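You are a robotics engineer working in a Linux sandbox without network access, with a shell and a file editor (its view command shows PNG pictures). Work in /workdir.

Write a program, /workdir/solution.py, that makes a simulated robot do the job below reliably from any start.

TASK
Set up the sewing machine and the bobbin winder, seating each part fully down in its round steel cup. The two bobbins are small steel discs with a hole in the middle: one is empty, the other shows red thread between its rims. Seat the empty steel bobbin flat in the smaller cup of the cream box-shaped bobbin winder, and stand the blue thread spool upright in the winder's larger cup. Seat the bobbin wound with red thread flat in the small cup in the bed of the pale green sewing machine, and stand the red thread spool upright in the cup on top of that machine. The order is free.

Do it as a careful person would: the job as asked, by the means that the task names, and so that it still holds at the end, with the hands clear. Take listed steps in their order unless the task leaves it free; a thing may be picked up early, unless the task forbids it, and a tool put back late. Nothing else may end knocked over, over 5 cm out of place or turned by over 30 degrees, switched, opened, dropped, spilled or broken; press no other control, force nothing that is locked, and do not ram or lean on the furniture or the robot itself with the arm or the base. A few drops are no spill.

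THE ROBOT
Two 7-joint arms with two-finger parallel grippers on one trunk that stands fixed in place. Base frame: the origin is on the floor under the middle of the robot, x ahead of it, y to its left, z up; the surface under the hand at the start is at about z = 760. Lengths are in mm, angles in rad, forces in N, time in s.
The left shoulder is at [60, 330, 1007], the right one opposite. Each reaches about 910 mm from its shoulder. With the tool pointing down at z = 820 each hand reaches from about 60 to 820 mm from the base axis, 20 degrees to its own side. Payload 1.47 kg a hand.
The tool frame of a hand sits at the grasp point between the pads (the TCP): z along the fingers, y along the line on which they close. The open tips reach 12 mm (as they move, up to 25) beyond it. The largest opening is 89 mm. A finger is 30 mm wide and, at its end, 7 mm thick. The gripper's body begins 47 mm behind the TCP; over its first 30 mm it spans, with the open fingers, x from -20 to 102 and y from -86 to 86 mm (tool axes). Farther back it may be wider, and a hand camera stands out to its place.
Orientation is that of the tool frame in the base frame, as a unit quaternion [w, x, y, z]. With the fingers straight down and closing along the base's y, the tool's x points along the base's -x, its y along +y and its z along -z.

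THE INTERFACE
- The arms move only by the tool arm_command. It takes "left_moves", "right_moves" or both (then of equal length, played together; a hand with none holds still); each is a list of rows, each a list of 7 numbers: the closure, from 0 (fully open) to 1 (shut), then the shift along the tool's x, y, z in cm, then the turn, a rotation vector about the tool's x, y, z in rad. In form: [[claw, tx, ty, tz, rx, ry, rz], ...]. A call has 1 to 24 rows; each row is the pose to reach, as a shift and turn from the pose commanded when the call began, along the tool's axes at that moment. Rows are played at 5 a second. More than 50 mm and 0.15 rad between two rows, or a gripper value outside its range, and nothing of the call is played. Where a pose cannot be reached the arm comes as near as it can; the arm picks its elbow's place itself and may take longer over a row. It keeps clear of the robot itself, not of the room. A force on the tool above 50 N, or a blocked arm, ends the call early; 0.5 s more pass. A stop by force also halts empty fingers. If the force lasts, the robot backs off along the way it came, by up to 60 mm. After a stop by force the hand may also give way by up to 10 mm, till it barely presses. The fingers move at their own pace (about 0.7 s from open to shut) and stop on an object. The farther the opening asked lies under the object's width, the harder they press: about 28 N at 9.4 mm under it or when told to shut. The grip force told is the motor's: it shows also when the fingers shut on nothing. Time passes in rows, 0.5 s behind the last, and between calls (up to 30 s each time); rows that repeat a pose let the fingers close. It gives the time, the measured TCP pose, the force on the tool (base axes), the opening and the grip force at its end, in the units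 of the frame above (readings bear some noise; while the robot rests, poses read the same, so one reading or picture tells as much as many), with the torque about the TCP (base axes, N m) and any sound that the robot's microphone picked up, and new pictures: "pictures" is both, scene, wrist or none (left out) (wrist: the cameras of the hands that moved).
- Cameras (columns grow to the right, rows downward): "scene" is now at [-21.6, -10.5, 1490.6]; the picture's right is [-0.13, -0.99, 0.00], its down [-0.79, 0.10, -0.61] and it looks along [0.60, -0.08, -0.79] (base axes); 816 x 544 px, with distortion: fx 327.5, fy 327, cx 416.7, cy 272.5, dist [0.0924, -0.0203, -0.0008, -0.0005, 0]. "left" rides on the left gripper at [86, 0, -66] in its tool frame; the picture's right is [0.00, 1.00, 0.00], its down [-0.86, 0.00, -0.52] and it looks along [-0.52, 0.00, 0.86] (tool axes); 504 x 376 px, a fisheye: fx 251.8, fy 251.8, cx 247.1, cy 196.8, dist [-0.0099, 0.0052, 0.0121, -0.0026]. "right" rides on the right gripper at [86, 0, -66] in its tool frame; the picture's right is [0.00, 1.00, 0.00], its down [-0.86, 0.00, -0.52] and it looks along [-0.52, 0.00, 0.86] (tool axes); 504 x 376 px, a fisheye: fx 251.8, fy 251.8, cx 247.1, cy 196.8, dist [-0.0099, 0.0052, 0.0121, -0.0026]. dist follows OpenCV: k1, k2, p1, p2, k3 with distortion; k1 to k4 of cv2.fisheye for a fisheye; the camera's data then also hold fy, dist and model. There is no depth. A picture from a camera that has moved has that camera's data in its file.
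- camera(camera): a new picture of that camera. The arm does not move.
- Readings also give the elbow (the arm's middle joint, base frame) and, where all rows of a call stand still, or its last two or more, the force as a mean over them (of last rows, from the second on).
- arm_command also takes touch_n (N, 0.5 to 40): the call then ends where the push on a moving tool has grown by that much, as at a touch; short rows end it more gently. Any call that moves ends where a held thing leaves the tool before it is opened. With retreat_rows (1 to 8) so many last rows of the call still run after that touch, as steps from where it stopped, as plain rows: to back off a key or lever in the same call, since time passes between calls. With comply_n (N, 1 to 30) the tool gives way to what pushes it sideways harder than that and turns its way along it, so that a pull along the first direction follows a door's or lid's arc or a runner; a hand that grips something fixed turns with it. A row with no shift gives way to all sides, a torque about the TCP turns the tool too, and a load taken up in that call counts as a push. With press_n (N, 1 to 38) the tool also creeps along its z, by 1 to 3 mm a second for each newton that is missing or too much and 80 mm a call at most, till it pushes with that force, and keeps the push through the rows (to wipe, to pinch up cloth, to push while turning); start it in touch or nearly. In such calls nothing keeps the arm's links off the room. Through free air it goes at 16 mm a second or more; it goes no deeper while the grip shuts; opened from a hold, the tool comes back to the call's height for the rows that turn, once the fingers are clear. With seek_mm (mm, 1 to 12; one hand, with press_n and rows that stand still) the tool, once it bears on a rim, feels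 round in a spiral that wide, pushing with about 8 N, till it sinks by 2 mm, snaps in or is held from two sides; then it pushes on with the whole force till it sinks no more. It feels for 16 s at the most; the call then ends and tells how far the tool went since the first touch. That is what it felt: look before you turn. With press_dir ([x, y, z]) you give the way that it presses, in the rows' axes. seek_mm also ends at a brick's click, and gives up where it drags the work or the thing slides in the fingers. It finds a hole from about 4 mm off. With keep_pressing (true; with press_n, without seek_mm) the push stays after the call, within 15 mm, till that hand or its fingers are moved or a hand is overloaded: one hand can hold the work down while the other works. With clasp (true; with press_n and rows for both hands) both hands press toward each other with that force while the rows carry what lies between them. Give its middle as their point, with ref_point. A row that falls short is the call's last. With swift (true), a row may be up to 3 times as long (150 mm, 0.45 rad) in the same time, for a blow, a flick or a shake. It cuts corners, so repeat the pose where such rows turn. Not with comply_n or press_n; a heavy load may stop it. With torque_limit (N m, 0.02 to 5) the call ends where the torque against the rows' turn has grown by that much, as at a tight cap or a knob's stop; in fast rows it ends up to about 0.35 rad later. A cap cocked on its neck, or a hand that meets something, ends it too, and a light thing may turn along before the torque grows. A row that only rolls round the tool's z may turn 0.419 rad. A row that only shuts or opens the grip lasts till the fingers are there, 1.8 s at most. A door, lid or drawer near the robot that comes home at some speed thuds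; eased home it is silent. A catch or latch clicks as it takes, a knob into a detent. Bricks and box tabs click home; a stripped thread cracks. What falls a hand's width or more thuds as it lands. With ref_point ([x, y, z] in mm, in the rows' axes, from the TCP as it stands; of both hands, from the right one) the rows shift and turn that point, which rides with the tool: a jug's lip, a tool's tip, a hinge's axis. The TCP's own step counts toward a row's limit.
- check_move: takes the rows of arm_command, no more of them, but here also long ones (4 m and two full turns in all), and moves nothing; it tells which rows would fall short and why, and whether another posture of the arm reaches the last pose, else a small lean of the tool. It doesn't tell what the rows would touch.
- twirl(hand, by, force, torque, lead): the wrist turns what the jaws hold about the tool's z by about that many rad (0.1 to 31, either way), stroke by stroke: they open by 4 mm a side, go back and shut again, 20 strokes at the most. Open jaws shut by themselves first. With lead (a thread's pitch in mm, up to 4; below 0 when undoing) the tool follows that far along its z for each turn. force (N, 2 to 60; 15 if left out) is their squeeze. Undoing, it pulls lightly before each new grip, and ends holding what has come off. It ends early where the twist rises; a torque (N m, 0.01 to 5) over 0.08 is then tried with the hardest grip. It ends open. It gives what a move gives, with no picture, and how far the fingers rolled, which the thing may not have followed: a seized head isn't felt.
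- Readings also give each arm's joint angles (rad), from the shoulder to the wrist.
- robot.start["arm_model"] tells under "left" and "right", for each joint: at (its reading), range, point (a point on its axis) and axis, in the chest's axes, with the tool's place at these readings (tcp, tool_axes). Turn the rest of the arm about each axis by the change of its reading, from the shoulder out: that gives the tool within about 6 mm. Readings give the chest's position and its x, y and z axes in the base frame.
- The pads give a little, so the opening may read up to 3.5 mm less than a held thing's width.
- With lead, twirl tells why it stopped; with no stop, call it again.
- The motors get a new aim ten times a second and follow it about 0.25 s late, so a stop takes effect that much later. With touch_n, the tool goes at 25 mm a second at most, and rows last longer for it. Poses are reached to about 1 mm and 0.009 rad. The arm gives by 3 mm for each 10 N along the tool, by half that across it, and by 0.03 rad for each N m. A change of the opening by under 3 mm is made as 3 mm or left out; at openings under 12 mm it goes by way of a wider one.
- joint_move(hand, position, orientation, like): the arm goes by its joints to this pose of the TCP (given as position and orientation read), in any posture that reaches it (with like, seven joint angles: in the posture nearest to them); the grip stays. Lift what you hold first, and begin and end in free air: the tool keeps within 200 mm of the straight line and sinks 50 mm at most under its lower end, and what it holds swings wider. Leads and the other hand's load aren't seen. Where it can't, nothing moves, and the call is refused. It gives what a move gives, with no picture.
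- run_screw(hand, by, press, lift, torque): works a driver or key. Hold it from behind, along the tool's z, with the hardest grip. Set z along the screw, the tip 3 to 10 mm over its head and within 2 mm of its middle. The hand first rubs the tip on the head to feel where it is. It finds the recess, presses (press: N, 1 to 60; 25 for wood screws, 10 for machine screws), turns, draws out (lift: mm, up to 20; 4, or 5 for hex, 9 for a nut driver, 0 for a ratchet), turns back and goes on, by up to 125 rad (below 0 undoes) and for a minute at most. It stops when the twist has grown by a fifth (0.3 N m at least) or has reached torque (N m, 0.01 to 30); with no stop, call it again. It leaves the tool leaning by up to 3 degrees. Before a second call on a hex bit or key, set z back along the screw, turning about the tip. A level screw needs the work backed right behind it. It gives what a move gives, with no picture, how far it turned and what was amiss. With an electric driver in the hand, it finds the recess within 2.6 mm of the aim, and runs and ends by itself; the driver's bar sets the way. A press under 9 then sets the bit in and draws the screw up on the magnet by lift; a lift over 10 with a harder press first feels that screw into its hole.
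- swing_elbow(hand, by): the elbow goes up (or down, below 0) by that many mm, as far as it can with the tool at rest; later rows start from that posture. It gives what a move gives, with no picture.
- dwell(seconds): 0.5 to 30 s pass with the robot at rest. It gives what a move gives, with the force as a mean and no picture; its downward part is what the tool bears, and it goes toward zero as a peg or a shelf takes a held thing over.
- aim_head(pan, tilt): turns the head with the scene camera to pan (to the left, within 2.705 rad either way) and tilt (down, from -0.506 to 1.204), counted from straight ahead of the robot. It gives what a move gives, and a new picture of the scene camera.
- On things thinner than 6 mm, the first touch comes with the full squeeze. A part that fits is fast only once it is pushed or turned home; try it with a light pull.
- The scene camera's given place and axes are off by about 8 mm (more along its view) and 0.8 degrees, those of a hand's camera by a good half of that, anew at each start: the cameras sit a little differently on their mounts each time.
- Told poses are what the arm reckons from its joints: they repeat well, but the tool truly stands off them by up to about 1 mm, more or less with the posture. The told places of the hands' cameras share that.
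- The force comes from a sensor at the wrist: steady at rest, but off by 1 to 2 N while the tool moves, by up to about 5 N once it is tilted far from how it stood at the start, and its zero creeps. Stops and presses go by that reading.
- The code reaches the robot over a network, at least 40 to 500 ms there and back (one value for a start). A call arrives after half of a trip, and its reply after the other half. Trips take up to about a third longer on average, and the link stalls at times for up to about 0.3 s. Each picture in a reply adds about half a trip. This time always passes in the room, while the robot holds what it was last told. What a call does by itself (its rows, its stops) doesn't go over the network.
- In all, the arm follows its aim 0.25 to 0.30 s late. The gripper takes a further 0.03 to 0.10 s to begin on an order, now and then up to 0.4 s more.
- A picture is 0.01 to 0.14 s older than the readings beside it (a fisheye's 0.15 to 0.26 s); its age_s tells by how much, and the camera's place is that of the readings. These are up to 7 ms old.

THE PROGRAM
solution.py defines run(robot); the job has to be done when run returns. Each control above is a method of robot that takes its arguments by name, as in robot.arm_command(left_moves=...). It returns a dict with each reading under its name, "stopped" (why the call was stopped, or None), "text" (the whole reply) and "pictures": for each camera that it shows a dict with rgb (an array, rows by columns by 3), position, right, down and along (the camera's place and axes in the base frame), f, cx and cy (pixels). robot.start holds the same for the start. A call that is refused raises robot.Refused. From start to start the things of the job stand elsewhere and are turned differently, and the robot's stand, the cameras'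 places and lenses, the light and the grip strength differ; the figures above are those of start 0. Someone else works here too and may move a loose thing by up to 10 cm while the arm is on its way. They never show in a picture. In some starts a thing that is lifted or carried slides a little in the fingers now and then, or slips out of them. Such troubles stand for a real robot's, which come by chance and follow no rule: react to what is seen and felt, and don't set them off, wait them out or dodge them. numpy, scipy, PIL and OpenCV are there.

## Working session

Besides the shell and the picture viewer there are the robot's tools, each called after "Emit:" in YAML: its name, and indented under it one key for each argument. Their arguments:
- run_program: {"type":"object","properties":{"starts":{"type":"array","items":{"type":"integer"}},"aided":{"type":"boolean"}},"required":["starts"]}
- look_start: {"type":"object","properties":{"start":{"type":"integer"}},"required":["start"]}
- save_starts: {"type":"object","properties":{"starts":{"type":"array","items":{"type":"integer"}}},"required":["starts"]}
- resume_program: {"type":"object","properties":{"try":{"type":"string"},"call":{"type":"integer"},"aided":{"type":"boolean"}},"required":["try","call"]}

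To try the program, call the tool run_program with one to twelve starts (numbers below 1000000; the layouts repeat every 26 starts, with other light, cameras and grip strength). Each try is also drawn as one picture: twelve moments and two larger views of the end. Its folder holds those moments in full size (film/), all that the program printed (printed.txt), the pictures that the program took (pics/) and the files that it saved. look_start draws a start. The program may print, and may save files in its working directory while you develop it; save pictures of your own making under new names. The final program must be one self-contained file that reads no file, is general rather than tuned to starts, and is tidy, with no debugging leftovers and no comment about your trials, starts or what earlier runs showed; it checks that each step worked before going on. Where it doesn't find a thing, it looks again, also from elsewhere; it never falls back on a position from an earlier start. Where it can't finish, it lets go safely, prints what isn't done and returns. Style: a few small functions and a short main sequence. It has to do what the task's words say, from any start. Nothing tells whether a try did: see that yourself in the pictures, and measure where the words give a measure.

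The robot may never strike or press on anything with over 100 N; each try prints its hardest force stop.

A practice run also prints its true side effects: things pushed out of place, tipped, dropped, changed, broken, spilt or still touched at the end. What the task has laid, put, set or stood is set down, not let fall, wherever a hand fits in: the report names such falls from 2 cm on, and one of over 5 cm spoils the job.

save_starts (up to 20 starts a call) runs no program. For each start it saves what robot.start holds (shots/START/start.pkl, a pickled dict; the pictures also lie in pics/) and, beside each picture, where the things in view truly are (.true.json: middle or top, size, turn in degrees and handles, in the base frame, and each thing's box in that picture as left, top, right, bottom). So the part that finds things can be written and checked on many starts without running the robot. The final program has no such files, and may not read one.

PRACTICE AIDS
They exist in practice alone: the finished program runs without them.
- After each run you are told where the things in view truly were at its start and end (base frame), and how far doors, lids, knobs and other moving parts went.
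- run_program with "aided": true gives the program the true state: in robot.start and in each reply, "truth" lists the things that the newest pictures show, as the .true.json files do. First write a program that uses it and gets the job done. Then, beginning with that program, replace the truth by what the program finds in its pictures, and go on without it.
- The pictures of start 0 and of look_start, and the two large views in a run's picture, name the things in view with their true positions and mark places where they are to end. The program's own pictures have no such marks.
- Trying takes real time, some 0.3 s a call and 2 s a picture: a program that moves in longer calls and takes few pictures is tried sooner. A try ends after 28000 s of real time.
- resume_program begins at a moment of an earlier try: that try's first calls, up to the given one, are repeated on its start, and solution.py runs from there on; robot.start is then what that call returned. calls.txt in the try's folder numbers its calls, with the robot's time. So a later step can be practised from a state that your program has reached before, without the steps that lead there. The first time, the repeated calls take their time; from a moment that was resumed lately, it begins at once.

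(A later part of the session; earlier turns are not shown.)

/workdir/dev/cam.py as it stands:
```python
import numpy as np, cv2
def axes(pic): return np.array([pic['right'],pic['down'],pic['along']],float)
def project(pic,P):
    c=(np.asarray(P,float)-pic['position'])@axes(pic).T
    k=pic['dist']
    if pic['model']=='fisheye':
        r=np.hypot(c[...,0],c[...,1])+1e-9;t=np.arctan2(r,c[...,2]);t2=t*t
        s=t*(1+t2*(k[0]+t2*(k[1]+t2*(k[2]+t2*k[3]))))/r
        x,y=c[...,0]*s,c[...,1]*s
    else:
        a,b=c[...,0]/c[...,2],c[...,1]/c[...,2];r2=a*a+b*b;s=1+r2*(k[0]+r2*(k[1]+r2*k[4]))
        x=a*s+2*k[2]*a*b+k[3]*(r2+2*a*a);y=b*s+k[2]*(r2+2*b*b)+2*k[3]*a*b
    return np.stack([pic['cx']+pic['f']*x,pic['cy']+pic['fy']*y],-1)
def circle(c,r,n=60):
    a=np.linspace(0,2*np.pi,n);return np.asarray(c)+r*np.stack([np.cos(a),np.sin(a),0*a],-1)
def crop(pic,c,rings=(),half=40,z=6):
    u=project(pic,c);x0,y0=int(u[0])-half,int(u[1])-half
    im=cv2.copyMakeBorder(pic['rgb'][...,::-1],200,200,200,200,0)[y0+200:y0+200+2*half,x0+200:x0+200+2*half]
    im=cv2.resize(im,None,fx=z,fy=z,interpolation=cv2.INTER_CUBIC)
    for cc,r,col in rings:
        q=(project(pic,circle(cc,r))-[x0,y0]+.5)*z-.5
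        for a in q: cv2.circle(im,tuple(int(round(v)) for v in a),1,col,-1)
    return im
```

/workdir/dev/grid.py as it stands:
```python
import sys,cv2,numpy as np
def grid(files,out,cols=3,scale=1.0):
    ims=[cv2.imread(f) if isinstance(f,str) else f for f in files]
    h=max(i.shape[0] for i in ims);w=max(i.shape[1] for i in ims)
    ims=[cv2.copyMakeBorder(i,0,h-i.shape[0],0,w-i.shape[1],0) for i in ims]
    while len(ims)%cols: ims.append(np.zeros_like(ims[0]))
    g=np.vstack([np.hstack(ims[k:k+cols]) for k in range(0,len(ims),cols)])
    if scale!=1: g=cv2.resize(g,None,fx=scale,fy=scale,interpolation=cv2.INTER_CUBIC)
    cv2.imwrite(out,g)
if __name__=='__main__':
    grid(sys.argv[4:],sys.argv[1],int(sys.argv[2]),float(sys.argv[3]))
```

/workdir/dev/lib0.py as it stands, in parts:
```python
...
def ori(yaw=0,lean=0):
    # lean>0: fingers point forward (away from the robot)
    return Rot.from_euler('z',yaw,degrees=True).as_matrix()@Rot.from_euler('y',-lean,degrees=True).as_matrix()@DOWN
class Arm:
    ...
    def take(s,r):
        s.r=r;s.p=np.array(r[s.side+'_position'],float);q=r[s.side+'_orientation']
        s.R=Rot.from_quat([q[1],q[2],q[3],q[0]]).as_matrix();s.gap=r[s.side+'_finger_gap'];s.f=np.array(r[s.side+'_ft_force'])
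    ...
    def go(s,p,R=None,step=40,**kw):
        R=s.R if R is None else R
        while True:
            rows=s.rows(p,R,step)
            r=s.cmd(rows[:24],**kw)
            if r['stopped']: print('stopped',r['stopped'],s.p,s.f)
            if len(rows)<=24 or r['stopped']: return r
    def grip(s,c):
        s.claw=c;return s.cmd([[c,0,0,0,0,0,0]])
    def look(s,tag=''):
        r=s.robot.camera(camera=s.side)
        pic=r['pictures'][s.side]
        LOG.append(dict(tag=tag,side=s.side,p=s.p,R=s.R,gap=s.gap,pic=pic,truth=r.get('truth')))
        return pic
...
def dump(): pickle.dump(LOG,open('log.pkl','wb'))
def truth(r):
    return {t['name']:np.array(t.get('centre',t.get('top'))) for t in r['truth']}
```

View /workdir/dev/a.png

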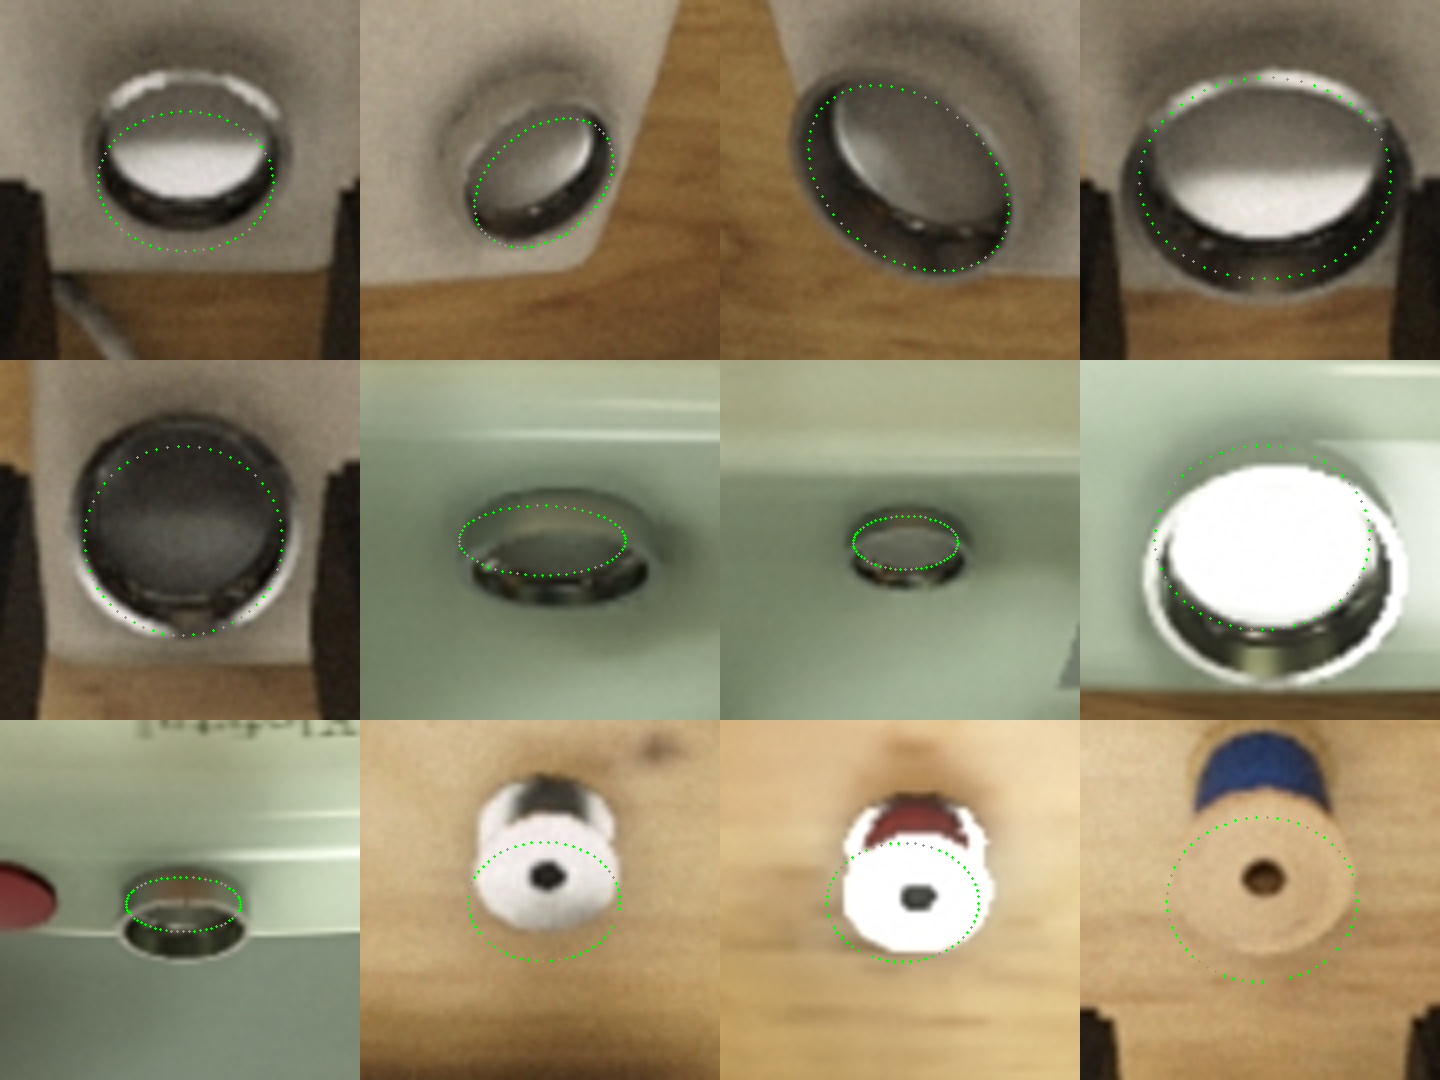

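View /workdir/runs/004_start0/film.png

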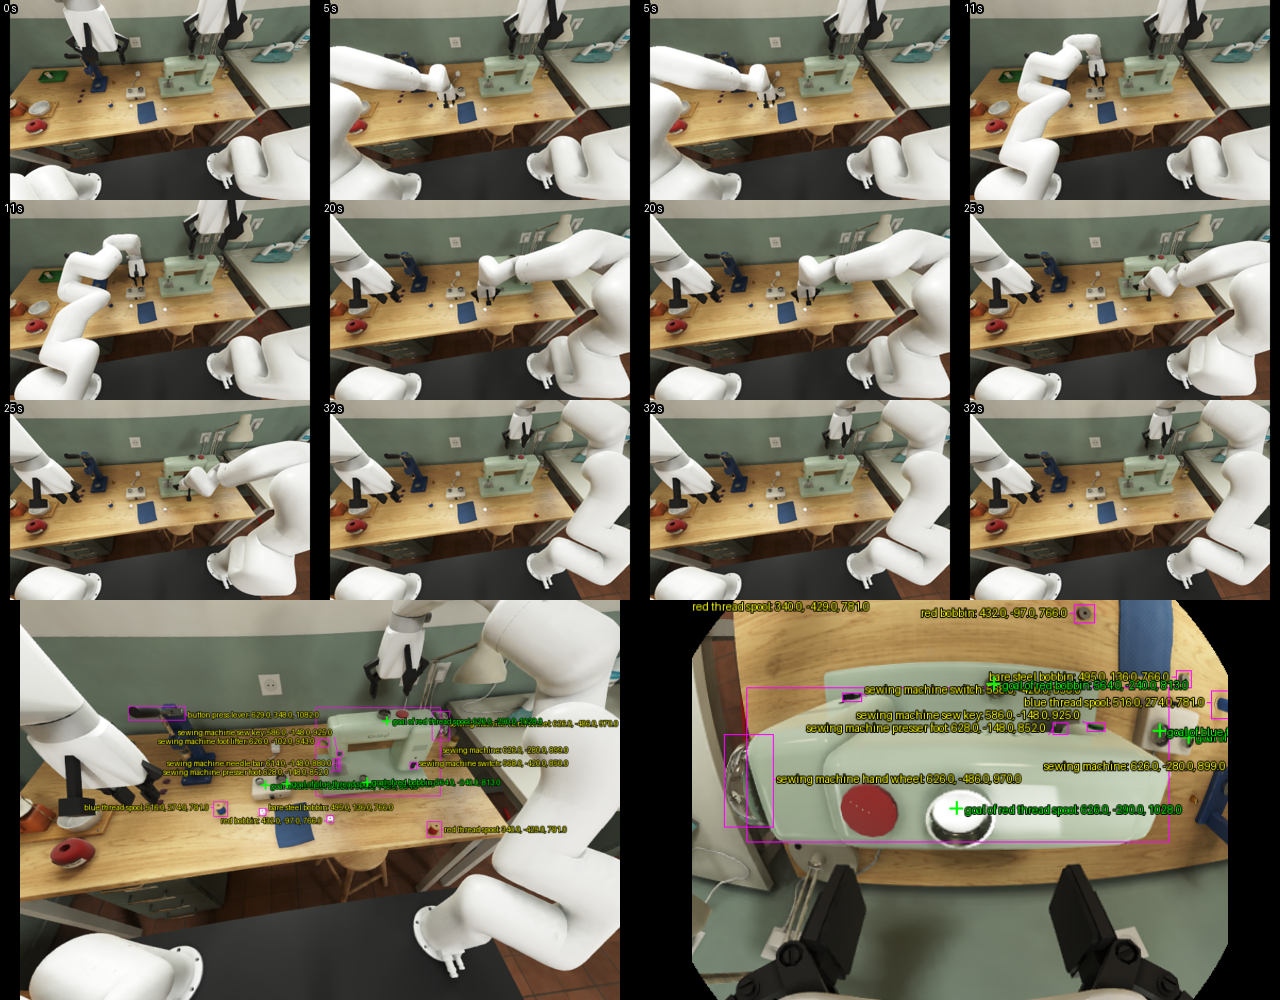

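```bash
cd /workdir; cat dev/lib0.py > solution.py; cat >> solution.py <<'E'
CAM=np.array([86,0,-66.])
def view(A,cam,yaw,lean,tag):
    R=ori(yaw,lean);A.go(np.array(cam)-R@CAM,R);A.look(tag)
def run(robot):
    T=truth(robot.start)
    L=Arm(robot,'left');R=Arm(robot,'right')
    for A,s in ((L,1),(R,-1)):
        A.go([340,s*300,1220],ori(s*15,0))
    for A,s in ((L,1),(R,-1)):
        for p,yaw,lean in [((360,200,1180),10,0),((360,300,1000),15,0),((370,250,900),15,0),((370,250,900),60,0),((370,250,900),105,0),((370,250,900),150,0),((370,250,900),60,0),((370,250,880),15,15),((370,170,880),15,0),((380,250,900),15,-15)]:
            A.go([p[0],s*p[1],p[2]],ori(s*yaw,lean));A.look('cal');print(A.side,A.p,A.r[A.side+'_joint angles'])
        if s==1:
            c=T["bobbin winder's chuck"];c2=T["bobbin winder's spool cup"];m=(c+c2)/2
            A.go(m+[-100,0,120],ori(0,0));A.look('w')
            A.go(m+[-20,0,70],ori(0,0));A.look('w')
            A.go(m+[-20,-50,70],ori(0,15));A.look('w')
            A.go(m+[-20,40,70],ori(0,15));A.look('w')
            A.go(m+[50,0,70],ori(0,-10));A.look('w')
            A.go(m+[-100,0,120],ori(0,0))
            spot=np.array([330,280,0])
            for claw in (1,0.76,0.64,0):
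              for lean in (0,15):
                A.go(spot+[0,0,800],ori(15,lean));A.grip(claw);A.grip(claw)
                A.go(spot+[0,0,765],step=2,touch_n=3);r=robot.dwell(seconds=0.5);A.take(r);print('touch',claw,lean,A.gap,A.p,A.f)
            A.go(spot+[0,0,850])
        else:
            c=T["sewing machine's bobbin cup"];c2=T["sewing machine's spool cup"]
            A.go(c+[-100,0,120],ori(-10,0));A.look('mb')
            A.go(c+[-40,0,70],ori(-10,5));A.look('mb')
            A.go(c+[-30,-30,60],ori(-10,15));A.look('mb')
            A.go(c+[-20,20,50],ori(-10,15));A.look('mb')
            A.go(c+[-150,0,120],ori(-10,15))
            A.go(c2+[-200,0,100],ori(-10,0));A.look('ms')
            A.go(c2+[-40,0,80],ori(-10,0));A.look('ms')
            A.go(c2+[-10,40,60],ori(-10,15));A.look('ms')
            A.go(c2+[40,-20,70],ori(-10,0));A.look('ms')
        A.go([300,s*380,1150],ori(s*20,0))
    dump()
E
```

```text
(no output)
```

Emit:
run_program:
  starts: [0]
  aided: true

```text
start 0: the program ran to its end; ended at 135 s after 113 calls; force stops 0; side effects: none; picture: runs/005_start0/film.png
truly, at the start (base frame, mm): bare steel bobbin middle [495.0, 136.0, 766.0], turned 67.0 degrees; bobbin winder's chuck top [605.0, 140.0, 804.0], turned -90.0 degrees; blue thread spool middle [516.0, 274.0, 781.0], turned -16.0 degrees; bobbin winder's spool cup top [605.0, 60.0, 803.0], turned -90.0 degrees; red bobbin middle [432.0, -97.0, 766.0], turned -134.0 degrees; sewing machine's bobbin cup top [564.0, -240.0, 813.0], turned -90.0 degrees; red thread spool middle [340.0, -429.0, 781.0], turned -85.0 degrees; sewing machine's spool cup top [626.0, -290.0, 1028.0], turned -90.0 degrees; button press lever middle [629.0, 348.0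, 1082.0], turned to 0.0 degrees (shut 0.0, open 66.0); sewing machine sew key middle [586.0, -148.0, 925.0], slid to -0.0 (shut 0.0, open 2.0); sewing machine foot lifter middle [626.0, -102.0, 943.0], turned to 40.0 degrees (shut 0.0, open 40.0)
truly, at the end (base frame, mm): bare steel bobbin middle [495.0, 136.0, 766.0], turned 67.0 degrees; bobbin winder's chuck top [605.0, 140.0, 804.0], turned -90.0 degrees; blue thread spool middle [516.0, 274.0, 781.0], turned -16.0 degrees; bobbin winder's spool cup top [605.0, 60.0, 803.0], turned -90.0 degrees; red bobbin middle [432.0, -97.0, 766.0], turned -134.0 degrees; sewing machine's bobbin cup top [564.0, -240.0, 813.0], turned -90.0 degrees; red thread spool middle [340.0, -429.0, 781.0], turned -85.0 degrees; sewing machine's spool cup top [626.0, -290.0, 1028.0], turned -90.0 degrees; button press lever middle [629.0, 348.0, 1082.0], turned to 0.0 degrees (shut 0.0, open 66.0); sewing machine hand wheel middle [626.0, -486.0, 970.0], turned to -0.0 degrees (shut 0.0, open 180.0); sewing machine switch middle [568.0, -420.0, 850.0], turned to -7.0 degrees (shut -7.0, open 7.0); sewing machine middle [626.0, -280.0, 899.0], turned -90.0 degrees; sewing machine sew key middle [586.0, -148.0, 925.0], slid to -0.0 (shut 0.0, open 2.0)
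truly, parts that move: button press lever turns from 0 (shut) to 66 (open) degrees: 0 at the start, 0 to 0 on the way, 0 at the end; sewing machine sew key slides from 0 (shut) to 2 (open) mm: -0 at the start, -0 to -0 on the way, -0 at the end; sewing machine foot lifter turns from 0 (shut) to 40 (open) degrees: 40 at the start, 40 to 40 on the way, 40 at the end; sewing machine hand wheel turns from 0 (shut) to 180 (open) degrees: -0 at the start, -0 to -0 on the way, -0 at the end; bobbin winder switch turns from -7 (shut) to 7 (open) degrees: -7 at the start, -7 to -7 on the way, -7 at the end; bobbin winder spindle turns from 0 (shut) to 90 (open) degrees: -0 at the start, -0 to -0 on the way, -0 at the end; button press ram slides from 0 (shut) to 76 (open) mm: 0 at the start, 0 to 0 on the way, 0 at the end; sewing machine presser foot slides from 0 (shut) to 16 (open) mm: 16 at the start, 16 to 16 on the way, 16 at the end
 as far along as the tool got [330.4 280.3 787.4] [-0.8 -0.1  2.1]
touch 1 15 0.0 [330.4 280.2 787.4] [-0.3 -0.8  0.8]
stopped stopped in row 10 (left hand): the force on the tool changed by as much as was asked; the commanded pose now lies on the row's line, as far along as the tool got [329.9 279.7 785.4] [0.  0.  0.3]
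touch 0.76 0 20.8 [329.9 279.7 785.4] [ 0.1 -0.2  0.4]
stopped stopped in row 8 (left hand): the force on the tool changed by as much as was asked; the commanded pose now lies on the row's line, as far along as the tool got [330.3 280.3 788.3] [ 0.2 -0.5  0.5]
touch 0.76 15 20.8 [330.2 280.3 788.3] [ 0.2 -0.3  0.7]
stopped stopped in row 10 (left hand): the force on the tool changed by as much as was asked; the commanded pose now lies on the row's line, as far along as the tool got [330.  279.7 785. ] [ 0.  -0.2  0. ]
touch 0.64 0 32.0 [330.  279.7 785. ] [ 0.  -0.2  0.2]
stopped stopped in row 8 (left hand): the force on the tool changed by as much as was asked; the commanded pose now lies on the row's line, as far along as the tool got [330.  280.2 787.9] [ 0.3 -0.3  0.8]
touch 0.64 15 32.0 [329.9 280.2 787.9] [ 0.4 -0.3  0.8]
stopped stopped in row 16 (left hand): the force on the tool changed by as much as was asked; the commanded pose now lies on the row's line, as far along as the tool got [330.4 279.7 772.9] [0.1 0.3 0.6]
touch 0 0 88.4 [330.4 279.6 772.9] [0.  0.1 0.6]
stopped stopped in row 14 (left hand): the force on the tool changed by as much as was asked; the commanded pose now lies on the row's line, as far along as the tool got [330.2 279.6 776. ] [ 0.2 -0.2  0.8]
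touch 0 15 88.8 [330.1 279.6 776.1] [ 0.3 -0.6  1.1]
right [ 359.7 -199.4 1179.7] [1.141, -0.508, -0.475, 1.829, -0.23, 1.773, -2.292]
right [ 361.  -299.4  999.8] [0.96, -0.808, -0.654, 2.466, -0.463, 1.382, -2.323]
right [ 369.5 -250.5  900.2] [1.07, -0.597, -0.784, 2.632, -0.49, 1.019, -2.222]
right [ 370.3 -249.8  899.9] [0.901, -0.525, -0.63, 2.646, -0.367, 0.963, -1.541]
right [ 370.3 -249.9  899.8] [0.757, -0.485, -0.496, 2.653, -0.276, 0.939, -0.833]
right [ 369.5 -250.1  899.9] [0.595, -0.456, -0.337, 2.658, -0.183, 0.922, -0.124]
right [ 370.5 -250.1  899.7] [0.909, -0.531, -0.642, 2.646, -0.374, 0.965, -1.541]
right [ 369.4 -249.8  880.7] [0.901, -0.646, -0.618, 2.836, -0.763, 0.784, -1.997]
right [ 370.9 -169.9  879.8] [1.244, -0.379, -0.764, 2.585, -0.34, 0.867, -2.136]
right [ 380.1 -250.3  900.6] [1.229, -0.377, -1.005, 2.421, -0.19, 1.168, -2.492]
```

```bash
cd /workdir; head -20 runs/005_start0/printed.txt | cut -c1-150; python3 dev/grid.py dev/a.png 4 0.75 $(ls runs/005_start0/pics/*left.png | tail -15)
```

```text
left [ 360.   199.1 1180.1] [0.733, -0.442, -0.216, 1.834, -0.096, 1.742, -2.452]
left [360.5 299.8 999.6] [0.597, -0.668, -0.4, 2.484, -0.25, 1.292, -2.531]
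left [369.4 250.6 899.3] [0.665, -0.464, -0.403, 2.655, -0.225, 0.932, -2.445]
left [371.4 249.5 900.5] [0.522, -0.44, -0.265, 2.653, -0.14, 0.918, -1.73]
left [369.2 250.3 900.1] [0.379, -0.436, -0.124, 2.662, -0.066, 0.913, -1.004]
left [369.8 249.9 900.1] [0.239, -0.429, 0.014, 2.66, 0.007, 0.911, -0.272]
left [370.2 249.7 899.7] [0.513, -0.438, -0.257, 2.655, -0.134, 0.92, -1.738]
left [370.5 250.4 880.5] [0.553, -0.559, -0.264, 2.862, -0.476, 0.656, -2.211]
left [370.2 169.1 879.8] [0.785, -0.295, -0.305, 2.601, -0.12, 0.824, -2.302]
left [380.  250.8 899.7] [0.716, -0.227, -0.527, 2.426, 0.01, 1.147, -2.677]
stopped stopped in row 10 (left hand): the force on the tool changed by as much as was asked; the commanded pose now lies on the row's line, as far al
touch 1 0 0.0 [329.8 279.  784.5] [-0.3  0.   0.1]
stopped stopped in row 9 (left hand): the force on the tool changed by as much as was asked; the commanded pose now lies on the row's line, as far alo
touch 1 15 0.0 [330.4 280.2 787.4] [-0.3 -0.8  0.8]
stopped stopped in row 10 (left hand): the force on the tool changed by as much as was asked; the commanded pose now lies on the row's line, as far al
touch 0.76 0 20.8 [329.9 279.7 785.4] [ 0.1 -0.2  0.4]
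stopped stopped in row 8 (left hand): the force on the tool changed by as much as was asked; the commanded pose now lies on the row's line, as far alo
touch 0.76 15 20.8 [330.2 280.3 788.3] [ 0.2 -0.3  0.7]
stopped stopped in row 10 (left hand): the force on the tool changed by as much as was asked; the commanded pose now lies on the row's line, as far al
touch 0.64 0 32.0 [330.  279.7 785. ] [ 0.  -0.2  0.2]
```

View /workdir/dev/a.png

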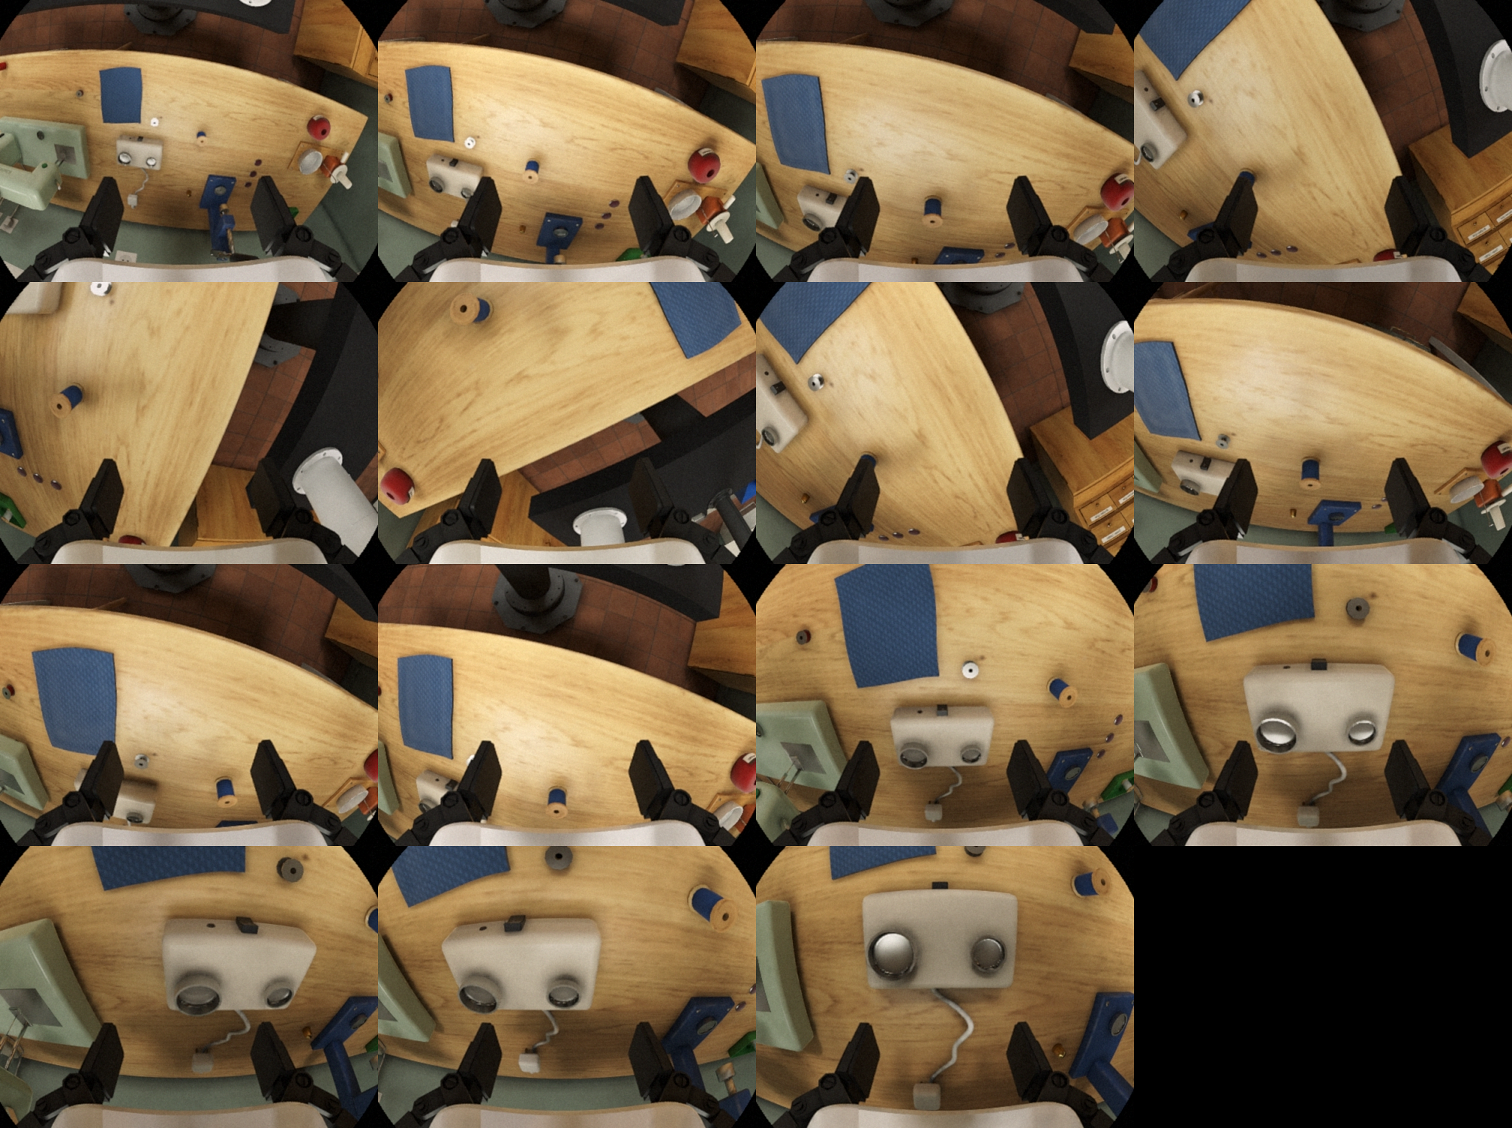

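```bash
cd /workdir; cat >> dev/cam.py <<'E'

from scipy.spatial.transform import Rotation as Rot
from scipy.optimize import least_squares
TABLE=760.
def corrected(pic,e):
    A=axes(pic);B=Rot.from_rotvec(e[3:6]/100).as_matrix()@A
    q=dict(pic,position=pic['position']+e[:3]@A,right=B[0],down=B[1],along=B[2])
    if len(e)>6: q['f']=pic['f']*(1+e[6]/100);q['fy']=pic['fy']*(1+e[6]/100)
    if len(e)>7: q['cx']=pic['cx']+e[7];q['cy']=pic['cy']+e[8]
    return q
def rays(pic,uv):
    uv=np.asarray(uv,float);x=(uv[...,0]-pic['cx'])/pic['f'];y=(uv[...,1]-pic['cy'])/pic['fy']
    d=np.hypot(x,y)+1e-9;t=d.copy();k=pic['dist']
    for _ in range(6):
        t2=t*t;t=d/(1+t2*(k[0]+t2*(k[1]+t2*(k[2]+t2*k[3]))))
    return np.stack([x/d*np.sin(t),y/d*np.sin(t),np.cos(t)],-1)@axes(pic)
def onplane(pic,uv,z):
    d=rays(pic,uv);return pic['position']+d*((z-pic['position'][2])/d[...,2])[...,None]
def plane(c,half,step,z):
    a=np.arange(-half,half+step/2,step);X,Y=np.meshgrid(c[0]+a,c[1]+a,indexing='ij');return np.stack([X,Y,0*X+z],-1)
def sample(pic,P,img=None):
    uv=project(pic,P).astype(np.float32)
    return cv2.remap(pic['rgb'].astype(np.float32) if img is None else img,uv[...,0],uv[...,1],cv2.INTER_LINEAR)
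def grain(pic,P):
    im=sample(pic,P);r,g,b=cv2.GaussianBlur(im,(0,0),2).transpose(2,0,1)
    wood=(r>1.08*g)&(g>1.1*b)&(r<1.9*g)&(r>45)&(g<250)
    l=np.log(im.sum(2)+10)
    return cv2.GaussianBlur(l,(0,0),1)-cv2.GaussianBlur(l,(0,0),5),wood
def matches(pics,c,e,S=12,H=16,step=1.):
    P=plane(c,220,step,TABLE);cp=[corrected(p,e) for p in pics];G=[grain(p,P) for p in cp]
    ok=[cv2.erode((w&(np.linalg.norm(P-p['position'],axis=-1)<1.7*(p['position'][2]-TABLE))).astype(np.uint8),np.ones((2*H+9,2*H+9))) for p,(g,w) in zip(cp,G)]
    out=[]
    for i in range(len(pics)):
        for j in range(i):
            A=[];B=[]
            for u in range(H+S,len(P)-H-S,H):
                for v in range(H+S,len(P)-H-S,H):
                    if not(ok[i][u,v] and ok[j][u,v]): continue
                    m=cv2.matchTemplate(G[j][0][u-H-S:u+H+S+1,v-H-S:v+H+S+1],G[i][0][u-H:u+H+1,v-H:v+H+1],cv2.TM_CCOEFF_NORMED)
                    a,b=np.unravel_index(m.argmax(),m.shape)
                    if m[a,b]<0.6 or min(a,b)==0 or max(a,b)==2*S: continue
                    da=(m[a-1,b]-m[a+1,b])/2/(m[a-1,b]+m[a+1,b]-2*m[a,b]);db=(m[a,b-1]-m[a,b+1])/2/(m[a,b-1]+m[a,b+1]-2*m[a,b])
                    A.append(P[u,v]);B.append(P[u,v]+step*np.array([a+da-S,b+db-S,0]))
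            if A: out.append((i,j,project(cp[i],A),project(cp[j],B)))
    return out
def calibrate(pics,c,n=6,verbose=False):
    e=np.zeros(n)
    for S in (14,4):
        M=matches(pics,c,e,S)
        def res(e):
            cp=[corrected(p,e) for p in pics]
            return np.concatenate([(onplane(cp[i],a,TABLE)-onplane(cp[j],b,TABLE))[:,:2].ravel() for i,j,a,b in M])
        s=least_squares(res,e,loss='cauchy',f_scale=1. if S>5 else .4);e=s.x
        if verbose:
            r=res(e).reshape(-1,2);print(S,len(r),e.round(2),np.median(abs(r),0).round(2))
    if verbose>1:
        cp=[corrected(p,e) for p in pics]
        for i,j,a,b in M: print(i,j,len(a),np.median((onplane(cp[i],a,TABLE)-onplane(cp[j],b,TABLE))[:,:2],0).round(2))
    return e
E
cat > dev/t2.py <<'E'
import pickle,sys,time;sys.path.insert(0,'dev')
from cam import *;from grid import grid
np.set_printoptions(suppress=True,linewidth=150)
L=pickle.load(open('runs/005_start0/log.pkl','rb'))
for side,s in (('left',1),('right',-1)):
    pics=[l['pic'] for l in L if l['side']==side and l['tag']=='cal']
    t=time.time()
    for sub in ([1,2,3,4,5,6,7,8,9],[2,3,4],[2,3,4,5],[1,2,4,7],[2,4,7,9],[1,2,3,7,8]):
        print(sub);e=calibrate([pics[i] for i in sub],[400,s*250],verbose=1)
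    print(time.time()-t)
    e=calibrate(pics[1:],[400,s*250],n=7,verbose=1)
    e=calibrate(pics[1:],[400,s*250],n=9,verbose=1)
E
python3 dev/t2.py
```

```text
[1, 2, 3, 4, 5, 6, 7, 8, 9]
14 5700 [-1.73  4.04 -7.26  0.2  -0.54 -0.04] [0.34 0.6 ]
4 6300 [-1.54  3.96 -7.25  0.2  -0.51  0.05] [0.26 0.58]
[2, 3, 4]
14 513 [-22.97   9.27 -20.54   0.25 -12.73  19.98] [0.29 0.49]
4 644 [-31.26  11.37 -19.77   0.31 -17.54  28.16] [0.18 0.48]
[2, 3, 4, 5]
14 1009 [-24.29   5.76   3.9    0.2  -14.9   23.57] [0.45 0.53]
4 988 [-29.79   7.21   8.14   0.11 -19.03  30.77] [0.21 0.63]
[1, 2, 4, 7]
14 989 [-1.51  3.42 -8.93  0.75 -0.2  -1.62] [0.48 0.53]
4 1068 [-1.21  3.26 -8.9   0.82 -0.04 -1.82] [0.37 0.53]
[2, 4, 7, 9]
14 943 [-0.59  3.48 -5.08  0.43  0.19 -1.27] [0.75 0.48]
4 986 [-0.48  3.68 -5.23  0.3   0.3  -1.38] [0.71 0.43]
[1, 2, 3, 7, 8]
14 1467 [-1.59  4.43 -8.06  0.05 -0.79  0.3 ] [0.5  0.51]
4 1630 [-1.4   4.28 -7.75  0.05 -0.67  0.28] [0.41 0.46]
10.77142882347107
14 5700 [-1.67  4.11 -8.24  0.17 -0.51 -0.07  0.37] [0.34 0.6 ]
4 6313 [-1.53  3.99 -7.67  0.19 -0.5   0.05  0.16] [0.26 0.59]
14 5700 [-1.78  4.05 -8.1  -0.05 -0.09 -0.06  0.3  -1.13 -0.61] [0.34 0.6 ]
4 6316 [-1.68  3.91 -7.45 -0.11 -0.07  0.06  0.06 -1.21 -0.8 ] [0.26 0.58]
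[1, 2, 3, 4, 5, 6, 7, 8, 9]
14 6748 [-2.4  -0.77 -4.62 -0.12 -1.1   1.21] [0.58 0.47]
4 6904 [-2.55 -0.74 -2.93 -0.22 -1.19  1.3 ] [0.48 0.37]
[2, 3, 4]
14 598 [-10.48 -18.05 132.13  -0.28 -15.7   24.62] [0.21 0.39]
4 56 [  4.01 -28.29 201.92   0.34  21.56 -28.85] [0.43 0.57]
[2, 3, 4, 5]
14 1213 [-13.11 -17.6  133.33  -0.27 -19.5   30.7 ] [0.17 0.36]
4 78 [-16.71 -16.61 131.81   0.33 -24.23  37.95] [0.14 0.36]
[1, 2, 4, 7]
14 1087 [-1.4  -0.34  1.24 -0.98 -0.58 -0.89] [0.5 0.5]
4 1042 [-1.11 -0.51  1.59 -0.96 -0.45 -1.14] [0.35 0.47]
[2, 4, 7, 9]
14 1010 [-2.9   0.38 -2.09 -0.89 -1.4   0.86] [1.19 0.28]
4 1023 [-2.67 -0.34 -1.54 -0.57 -1.27  0.89] [1.23 0.25]
[1, 2, 3, 7, 8]
14 1765 [-2.71 -0.31 -5.73 -0.21 -0.82  1.  ] [0.75 0.45]
4 1829 [-2.89 -0.08 -5.86 -0.27 -0.86  0.97] [0.69 0.4 ]
12.04041314125061
14 6748 [-2.42 -0.76 -4.67 -0.12 -1.1   1.22  0.02] [0.58 0.47]
4 6905 [-2.65 -0.7  -3.28 -0.24 -1.24  1.31  0.17] [0.47 0.37]
14 6748 [-2.31 -1.26 -4.21 -1.17 -0.63  1.34 -0.23 -1.07 -3.06] [0.59 0.45]
4 6878 [-2.46 -0.99 -3.3  -0.95 -1.01  1.37 -0.02 -0.35 -2.09] [0.5  0.36]
```

```bash
cd /workdir; cat > dev/t3.py <<'E'
import pickle,sys,time;sys.path.insert(0,'dev')
from cam import *;from grid import grid
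np.set_printoptions(suppress=True,linewidth=150)
L=pickle.load(open('runs/005_start0/log.pkl','rb'))
for side,s in (('left',1),('right',-1)):
    ls=[l for l in L if l['side']==side and l['tag']=='cal'][1:]
    pics=[l['pic'] for l in ls]
    for l in ls: print((l['R'].T@(l['pic']['position']-l['p'])).round(2),(Rot.from_matrix(axes(l['pic'])@l['R']).as_rotvec()*1000).round(1),l['pic']['age_s'])
    e=calibrate(pics,[400,s*250],verbose=1)
    M=matches(pics,[400,s*250],e,4)
    n=len(pics)
    def res(x):
        cp=[corrected(p,e+x[6*i:6*i+6]) for i,p in enumerate(pics)]
        return np.concatenate([(onplane(cp[i],a,TABLE)-onplane(cp[j],b,TABLE))[:,:2].ravel() for i,j,a,b in M]+[x*np.tile([1,1,1,3,3,3],n)*.3])
    s=least_squares(res,np.zeros(6*n),loss='soft_l1',f_scale=.3)
    print(s.x.reshape(-1,6).round(2),np.median(abs(s.fun[:-6*n].reshape(-1,2)),0))
E
python3 dev/t3.py
```

```text
[ 86.54  -1.74 -65.39] [  427.3   424.1 -1530. ] 0.238
[ 86.31  -1.57 -65.75] [  424.5   424.3 -1531.3] 0.251
[ 87.25  -1.06 -66.21] [  425.8   424.2 -1527.9] 0.227
[ 87.87  -0.45 -65.86] [  427.2   424.7 -1527.3] 0.249
[ 87.62   1.03 -65.93] [  427.4   426.8 -1529.7] 0.235
[ 87.26  -0.98 -66.15] [  426.6   424.3 -1529.9] 0.238
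[ 86.58  -1.68 -66.14] [  426.2   424.4 -1529.7] 0.257
[ 86.34  -1.38 -66.22] [  424.2   424.4 -1530. ] 0.256
[ 86.03  -1.25 -66.27] [  424.6   423.7 -1527.8] 0.256
14 5700 [-1.73  4.04 -7.26  0.2  -0.54 -0.04] [0.34 0.6 ]
4 6300 [-1.54  3.96 -7.25  0.2  -0.51  0.05] [0.26 0.58]
[[-44.63 -81.07 289.01  -0.22  -0.1   -0.03]
 [ -0.09 -29.61 211.83  -0.03  -0.02   0.22]
 [  0.07 -32.29 212.21  -0.01  -0.03  -0.05]
 [ -2.42 -34.28 210.31  -0.07   0.    -0.08]
 [ -0.83 -36.1  209.43   0.02   0.1    0.17]
 [ -1.4  -31.48 211.81  -0.09   0.03  -0.15]
 [  0.3  -44.69 179.65  -0.01  -0.01  -0.23]
 [ 73.37  -4.56 206.45  -0.04  -0.19  -0.  ]
 [  2.79  -7.99 222.47  -0.05   0.22   0.04]] [0.00890696 0.02620749]
[ 86.43  -0.16 -65.08] [  425.2   425.7 -1528.2] 0.194
[ 86.54   0.36 -64.9 ] [  425.7   427.  -1529.9] 0.221
[ 86.68  -0.26 -65.21] [  424.6   426.5 -1528.8] 0.207
[ 86.38  -0.5  -65.16] [  425.5   426.9 -1528.5] 0.202
[ 86.47  -0.09 -64.83] [  426.4   427.1 -1526.9] 0.211
[ 86.74  -0.19 -65.33] [  423.4   428.6 -1531.3] 0.204
[ 87.1   -0.46 -65.18] [  425.3   423.8 -1528.9] 0.213
[ 87.27   0.06 -65.55] [  425.2   423.5 -1531.2] 0.206
[ 86.55  -0.54 -64.89] [  422.4   426.4 -1529.2] 0.22
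14 6748 [-2.4  -0.77 -4.62 -0.12 -1.1   1.21] [0.58 0.47]
4 6904 [-2.55 -0.74 -2.93 -0.22 -1.19  1.3 ] [0.48 0.37]
[[ 42.88 -77.96 275.46  -0.04  -0.16  -0.07]
 [  0.28 -27.69 200.92  -0.42  -0.07  -0.08]
 [  0.07 -25.73 201.97  -0.12  -0.04   0.2 ]
 [  2.71 -25.17 202.21  -0.17   0.1   -0.15]
 [  4.84 -26.56 201.23   0.19   0.08  -0.21]
 [  0.21 -25.91 201.83   0.04  -0.27   0.1 ]
 [  0.11 -40.05 168.99  -0.01  -0.21  -0.12]
 [-70.81  -2.02 195.32   0.82   0.18   0.34]
 [ -2.75  -5.81 211.82   0.22  -0.27  -0.22]] [0.00888419 0.02092474]
```

```bash
cd /workdir; cat > dev/t4.py <<'E'
import pickle,sys,time;sys.path.insert(0,'dev')
from cam import *
np.set_printoptions(suppress=True,linewidth=150)
for s in range(0,12):
    st=pickle.load(open(f'shots/{s}/start.pkl','rb'))
    o=[]
    for side in ('left','right'):
        p=st['pictures'][side];o.append((p['position']-st[side+'_position']).round(1));o.append((p['f'],p['cx'],p['cy']))
    print(s,*o)
L=pickle.load(open('runs/005_start0/log.pkl','rb'))
M=np.array([[0,1,0],[-.8568,0,-.5157],[-.5157,0,.8568]])
for l in L:
    R=axes(l['pic']).T@M
    print(l['side'],l['p'],(l['pic']['position']-R@[86,0,-66]-l['p']).round(1),(Rot.from_matrix(R@l['R'].T).as_rotvec()*1000).round(1))
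E
python3 dev/t4.py
```

```text
0 [-85.8  -1.5  66.2] (251.8, 247.1, 196.8) [-86.6   0.2  65.1] (251.8, 247.1, 196.8)
1 [-87.7   0.5  66.2] (251.8, 247.1, 196.8) [-86.2   0.3  65. ] (251.8, 247.1, 196.8)
2 [-87.6   0.8  66.4] (251.8, 247.1, 196.8) [-86.3   0.1  65.2] (251.8, 247.1, 196.8)
3 [-87.7  -0.6  65.9] (251.8, 247.1, 196.8) [-86.7   0.3  65.2] (251.8, 247.1, 196.8)
4 [-87.4   0.   66.1] (251.8, 247.1, 196.8) [-86.4   0.4  65.4] (251.8, 247.1, 196.8)
5 [-87.1  -0.6  66.3] (251.8, 247.1, 196.8) [-86.2   0.2  65.2] (251.8, 247.1, 196.8)
6 [-85.2   0.3  66.4] (251.8, 247.1, 196.8) [-86.6  -0.4  65.4] (251.8, 247.1, 196.8)
7 [-86.    1.6  66.1] (251.8, 247.1, 196.8) [-86.4   0.1  65. ] (251.8, 247.1, 196.8)
8 [-85.7  -1.   66.5] (251.8, 247.1, 196.8) [-86.7  -0.1  64.8] (251.8, 247.1, 196.8)
9 [-85.7  -0.8  66.2] (251.8, 247.1, 196.8) [-87.   -0.4  65.2] (251.8, 247.1, 196.8)
10 [-86.1   1.   66.2] (251.8, 247.1, 196.8) [-86.6   0.1  65.2] (251.8, 247.1, 196.8)
11 [-87.8   0.5  66. ] (251.8, 247.1, 196.8) [-86.5   0.4  65.2] (251.8, 247.1, 196.8)
left [ 360.   199.1 1180.1] [ 0.  -1.8 -0.3] [-1.3  0.6 -1.6]
left [360.5 299.8 999.6] [-0.  -1.7 -0.5] [ 2.6 -0.7 -0.8]
left [369.4 250.6 899.3] [ 0.1 -1.7 -0.3] [ 0.6  0.6 -2.3]
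left [371.4 249.5 900.5] [ 0.2 -1.5  0.3] [0.9 0.3 1. ]
left [369.2 250.3 900.1] [ 0.7 -1.6  0. ] [1.5 1.7 1.6]
left [369.8 249.9 900.1] [ 0.7 -1.5  0.2] [ 0.8  3.1 -1.3]
left [370.2 249.7 899.7] [ 0.2 -1.5  0.2] [ 1.7  1.  -0.9]
left [370.5 250.4 880.5] [-0.1 -1.7  0.1] [ 1.7 -0.4 -0.3]
left [370.2 169.1 879.8] [ 0.  -1.5  0.2] [ 0.1  0.5 -1.2]
left [380.  250.8 899.7] [ 0.3 -1.1  0.2] [0.4 0.6 1. ]
left [505.6  99.2 922.9] [ 0.  -1.1 -0. ] [-1.8 -0.9 -1. ]
left [584.8 100.9 873.9] [ 0.3 -1.7 -0.9] [ 0.2 -1.  -0.4]
left [584.5  50.7 873.3] [ 0.2 -1.5  0.1] [-0.5  0.4  0.6]
left [585.  139.5 873.5] [ 0.3 -0.6 -0. ] [1.6 0.5 0.3]
left [655.3  99.9 873.2] [ 0.3 -0.8 -0.9] [0.5 0.5 0.5]
right [ 359.7 -199.4 1179.7] [-0.8  0.  -1.2] [-1.1  0.1 -1.5]
right [ 361.  -299.4  999.8] [-0.4 -0.1 -0.8] [-0.7 -1.   0.3]
right [ 369.5 -250.5  900.2] [-0.3  0.3 -0.9] [-1.  -2.  -1.6]
right [ 370.3 -249.8  899.9] [-0.6  0.3 -0.7] [-1.6  0.3 -0.6]
right [ 370.3 -249.9  899.8] [-0.5  0.4 -0.7] [-1.8  1.4 -0.3]
right [ 369.5 -250.1  899.9] [ 0.2  0.2 -0.9] [-0.7  2.9  1.2]
right [ 370.5 -250.1  899.7] [-0.9  0.2 -0.5] [-2.6  1.3 -3.5]
right [ 369.4 -249.8  880.7] [-0.9 -0.2 -1.1] [ 0.9 -0.2  0.4]
right [ 370.9 -169.9  879.8] [-1.3  0.3 -0.5] [ 1.8  0.  -2. ]
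right [ 380.1 -250.3  900.6] [-1.  -0.5 -0.9] [-2.4  0.9 -0.4]
right [ 463.6 -239.4  932.7] [-1.  -0.8 -0.7] [ 2.1 -1.6 -2.4]
right [ 523.5 -240.1  883. ] [-0.2 -0.3 -0.9] [ 0.1 -2.   0.3]
right [ 534.5 -269.5  873. ] [-0.6 -0.5 -1. ] [-2.5  1.5 -1.9]
right [ 544.2 -221.1  863.6] [-1.3 -0.1 -1.5] [-1.3  0.5 -1.7]
right [ 424.3 -290.1 1129. ] [-0.7 -0.5 -1.3] [-2.7  3.1 -2.1]
right [ 585.7 -289.5 1107.4] [-0.8 -0.3 -0.8] [-1.7  0.  -1. ]
right [ 617.1 -251.3 1087.4] [-0.7  0.  -0.9] [-0.8  0.1 -1.3]
right [ 665.6 -309.6 1098.2] [-0.8 -0.4 -0.6] [-0.6 -0.7 -0.8]
```

```bash
cd /workdir; python3 - <<'E'
s=open('dev/cam.py').read()
s=s.replace("(onplane(cp[i],a,TABLE)-onplane(cp[j],b,TABLE))[:,:2].ravel() for i,j,a,b in M])\n        s=","(project(cp[j],onplane(cp[i],a,TABLE))-b).ravel() for i,j,a,b in M]+[e*np.array([.2,.2,.2,1,1,1,1,1,1][:n])])\n        s=").replace("r=res(e).reshape","r=res(e)[:-n].reshape")
s+='''
MOUNT=np.array([[0,1,0],[-.8568,0,-.5157],[-.5157,0,.8568]])
def variant(l,pos,rot):
    p=dict(l['pic']);R=l['R'] if rot=='tool' else axes(p).T@MOUNT
    A=MOUNT@R.T;p.update(right=A[0],down=A[1],along=A[2])
    if pos=='tool': p['position']=l['p']+R@[86,0,-66]
    return p
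'''
open('dev/cam.py','w').write(s)
E
cat > dev/t3.py <<'E'
import pickle,sys,time;sys.path.insert(0,'dev')
from cam import *;from grid import grid
np.set_printoptions(suppress=True,linewidth=150)
L=pickle.load(open('runs/005_start0/log.pkl','rb'))
for side,s in (('left',1),('right',-1)):
  ls=[l for l in L if l['side']==side and l['tag']=='cal'][1:]
  for pos,rot in (('tool','tool'),('tool','cam'),('cam','cam')):
    pics=[variant(l,pos,rot) for l in ls];print(pos,rot)
    e=calibrate(pics,[400,s*250],verbose=1)
    M=matches(pics,[400,s*250],e,4)
    n=len(pics)
    def res(x):
        cp=[corrected(p,e+x[6*i:6*i+6]) for i,p in enumerate(pics)]
        return np.concatenate([(project(cp[j],onplane(cp[i],a,TABLE))-b).ravel() for i,j,a,b in M]+[x*np.tile([1,1,1,3,3,3],n)*1])
    r=least_squares(res,np.zeros(6*n),loss='soft_l1',f_scale=.3)
    print(r.x.reshape(-1,6).std(0).round(2),np.median(abs(r.fun[:-6*n].reshape(-1,2)),0))
  print(r.x.reshape(-1,6).round(2))
E
python3 dev/t3.py
```

```text
tool tool
14 5723 [-2.24  3.74 -7.85  0.33 -0.69 -0.15] [0.44 0.4 ]
4 6339 [-2.19  3.78 -7.78  0.3  -0.7  -0.1 ] [0.41 0.38]
[0.39 0.54 0.34 0.2  0.21 0.18] [0.2247415  0.16500446]
tool cam
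14 5699 [-1.9   3.9  -8.63  0.24 -0.55 -0.06] [0.4  0.38]
4 6357 [-1.9   3.88 -8.53  0.22 -0.56 -0.03] [0.38 0.37]
[0.41 0.49 0.34 0.13 0.2  0.16] [0.22591217 0.16774326]
cam cam
14 5699 [-1.82  3.89 -7.62  0.29 -0.55 -0.11] [0.42 0.45]
4 6298 [-1.71  3.87 -7.54  0.28 -0.53 -0.04] [0.38 0.42]
[0.28 0.57 0.43 0.14 0.21 0.16] [0.22568416 0.16526439]
[[-0.16  1.39 -0.2  -0.42 -0.14 -0.02]
 [-0.29  1.26 -0.72 -0.15  0.02  0.26]
 [ 0.06 -0.08 -0.03 -0.05 -0.08 -0.03]
 [ 0.22  0.21  0.05 -0.01 -0.03 -0.08]
 [ 0.67 -0.19  0.4   0.04  0.25  0.29]
 [ 0.31  0.17  0.28 -0.19  0.   -0.14]
 [ 0.09 -0.09  0.41 -0.05  0.02 -0.2 ]
 [-0.22 -0.23  0.79 -0.03 -0.37 -0.  ]
 [ 0.22  0.16 -0.38 -0.29  0.41  0.09]]
tool tool
14 6838 [-2.12 -2.12 -4.04  0.13 -0.82  0.63] [0.38 0.46]
4 6916 [-2.05 -2.13 -4.01  0.15 -0.76  0.62] [0.34 0.38]
[0.51 0.42 0.36 0.3  0.16 0.13] [0.12346864 0.07911417]
tool cam
14 6807 [-2.3  -2.14 -4.64  0.08 -0.95  0.88] [0.33 0.48]
4 6937 [-2.25 -2.17 -4.55  0.1  -0.89  0.81] [0.29 0.41]
[0.61 0.53 0.38 0.37 0.24 0.18] [0.12348622 0.08159235]
cam cam
14 6744 [-2.25 -0.54 -5.32 -0.19 -1.    1.16] [0.39 0.56]
4 6966 [-2.19 -0.56 -5.22 -0.18 -0.95  1.12] [0.34 0.48]
[0.44 0.54 0.52 0.37 0.23 0.18] [0.12676155 0.08137947]
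[[-1.1   0.29 -0.63  0.18 -0.42 -0.2 ]
 [-0.2  -0.09  0.34 -0.36 -0.34 -0.18]
 [-0.02 -0.2  -0.02 -0.07 -0.43 -0.  ]
 [ 0.21 -0.07 -0.49 -0.34 -0.25 -0.34]
 [-0.65 -0.43 -0.71 -0.14 -0.06 -0.3 ]
 [-0.51 -0.23  0.22  0.11 -0.71 -0.12]
 [-0.09  0.49  0.68  0.12 -0.49 -0.21]
 [ 0.37 -1.3   0.79  0.91  0.02  0.28]
 [-0.56 -1.    0.23  0.41 -0.64 -0.32]]
```

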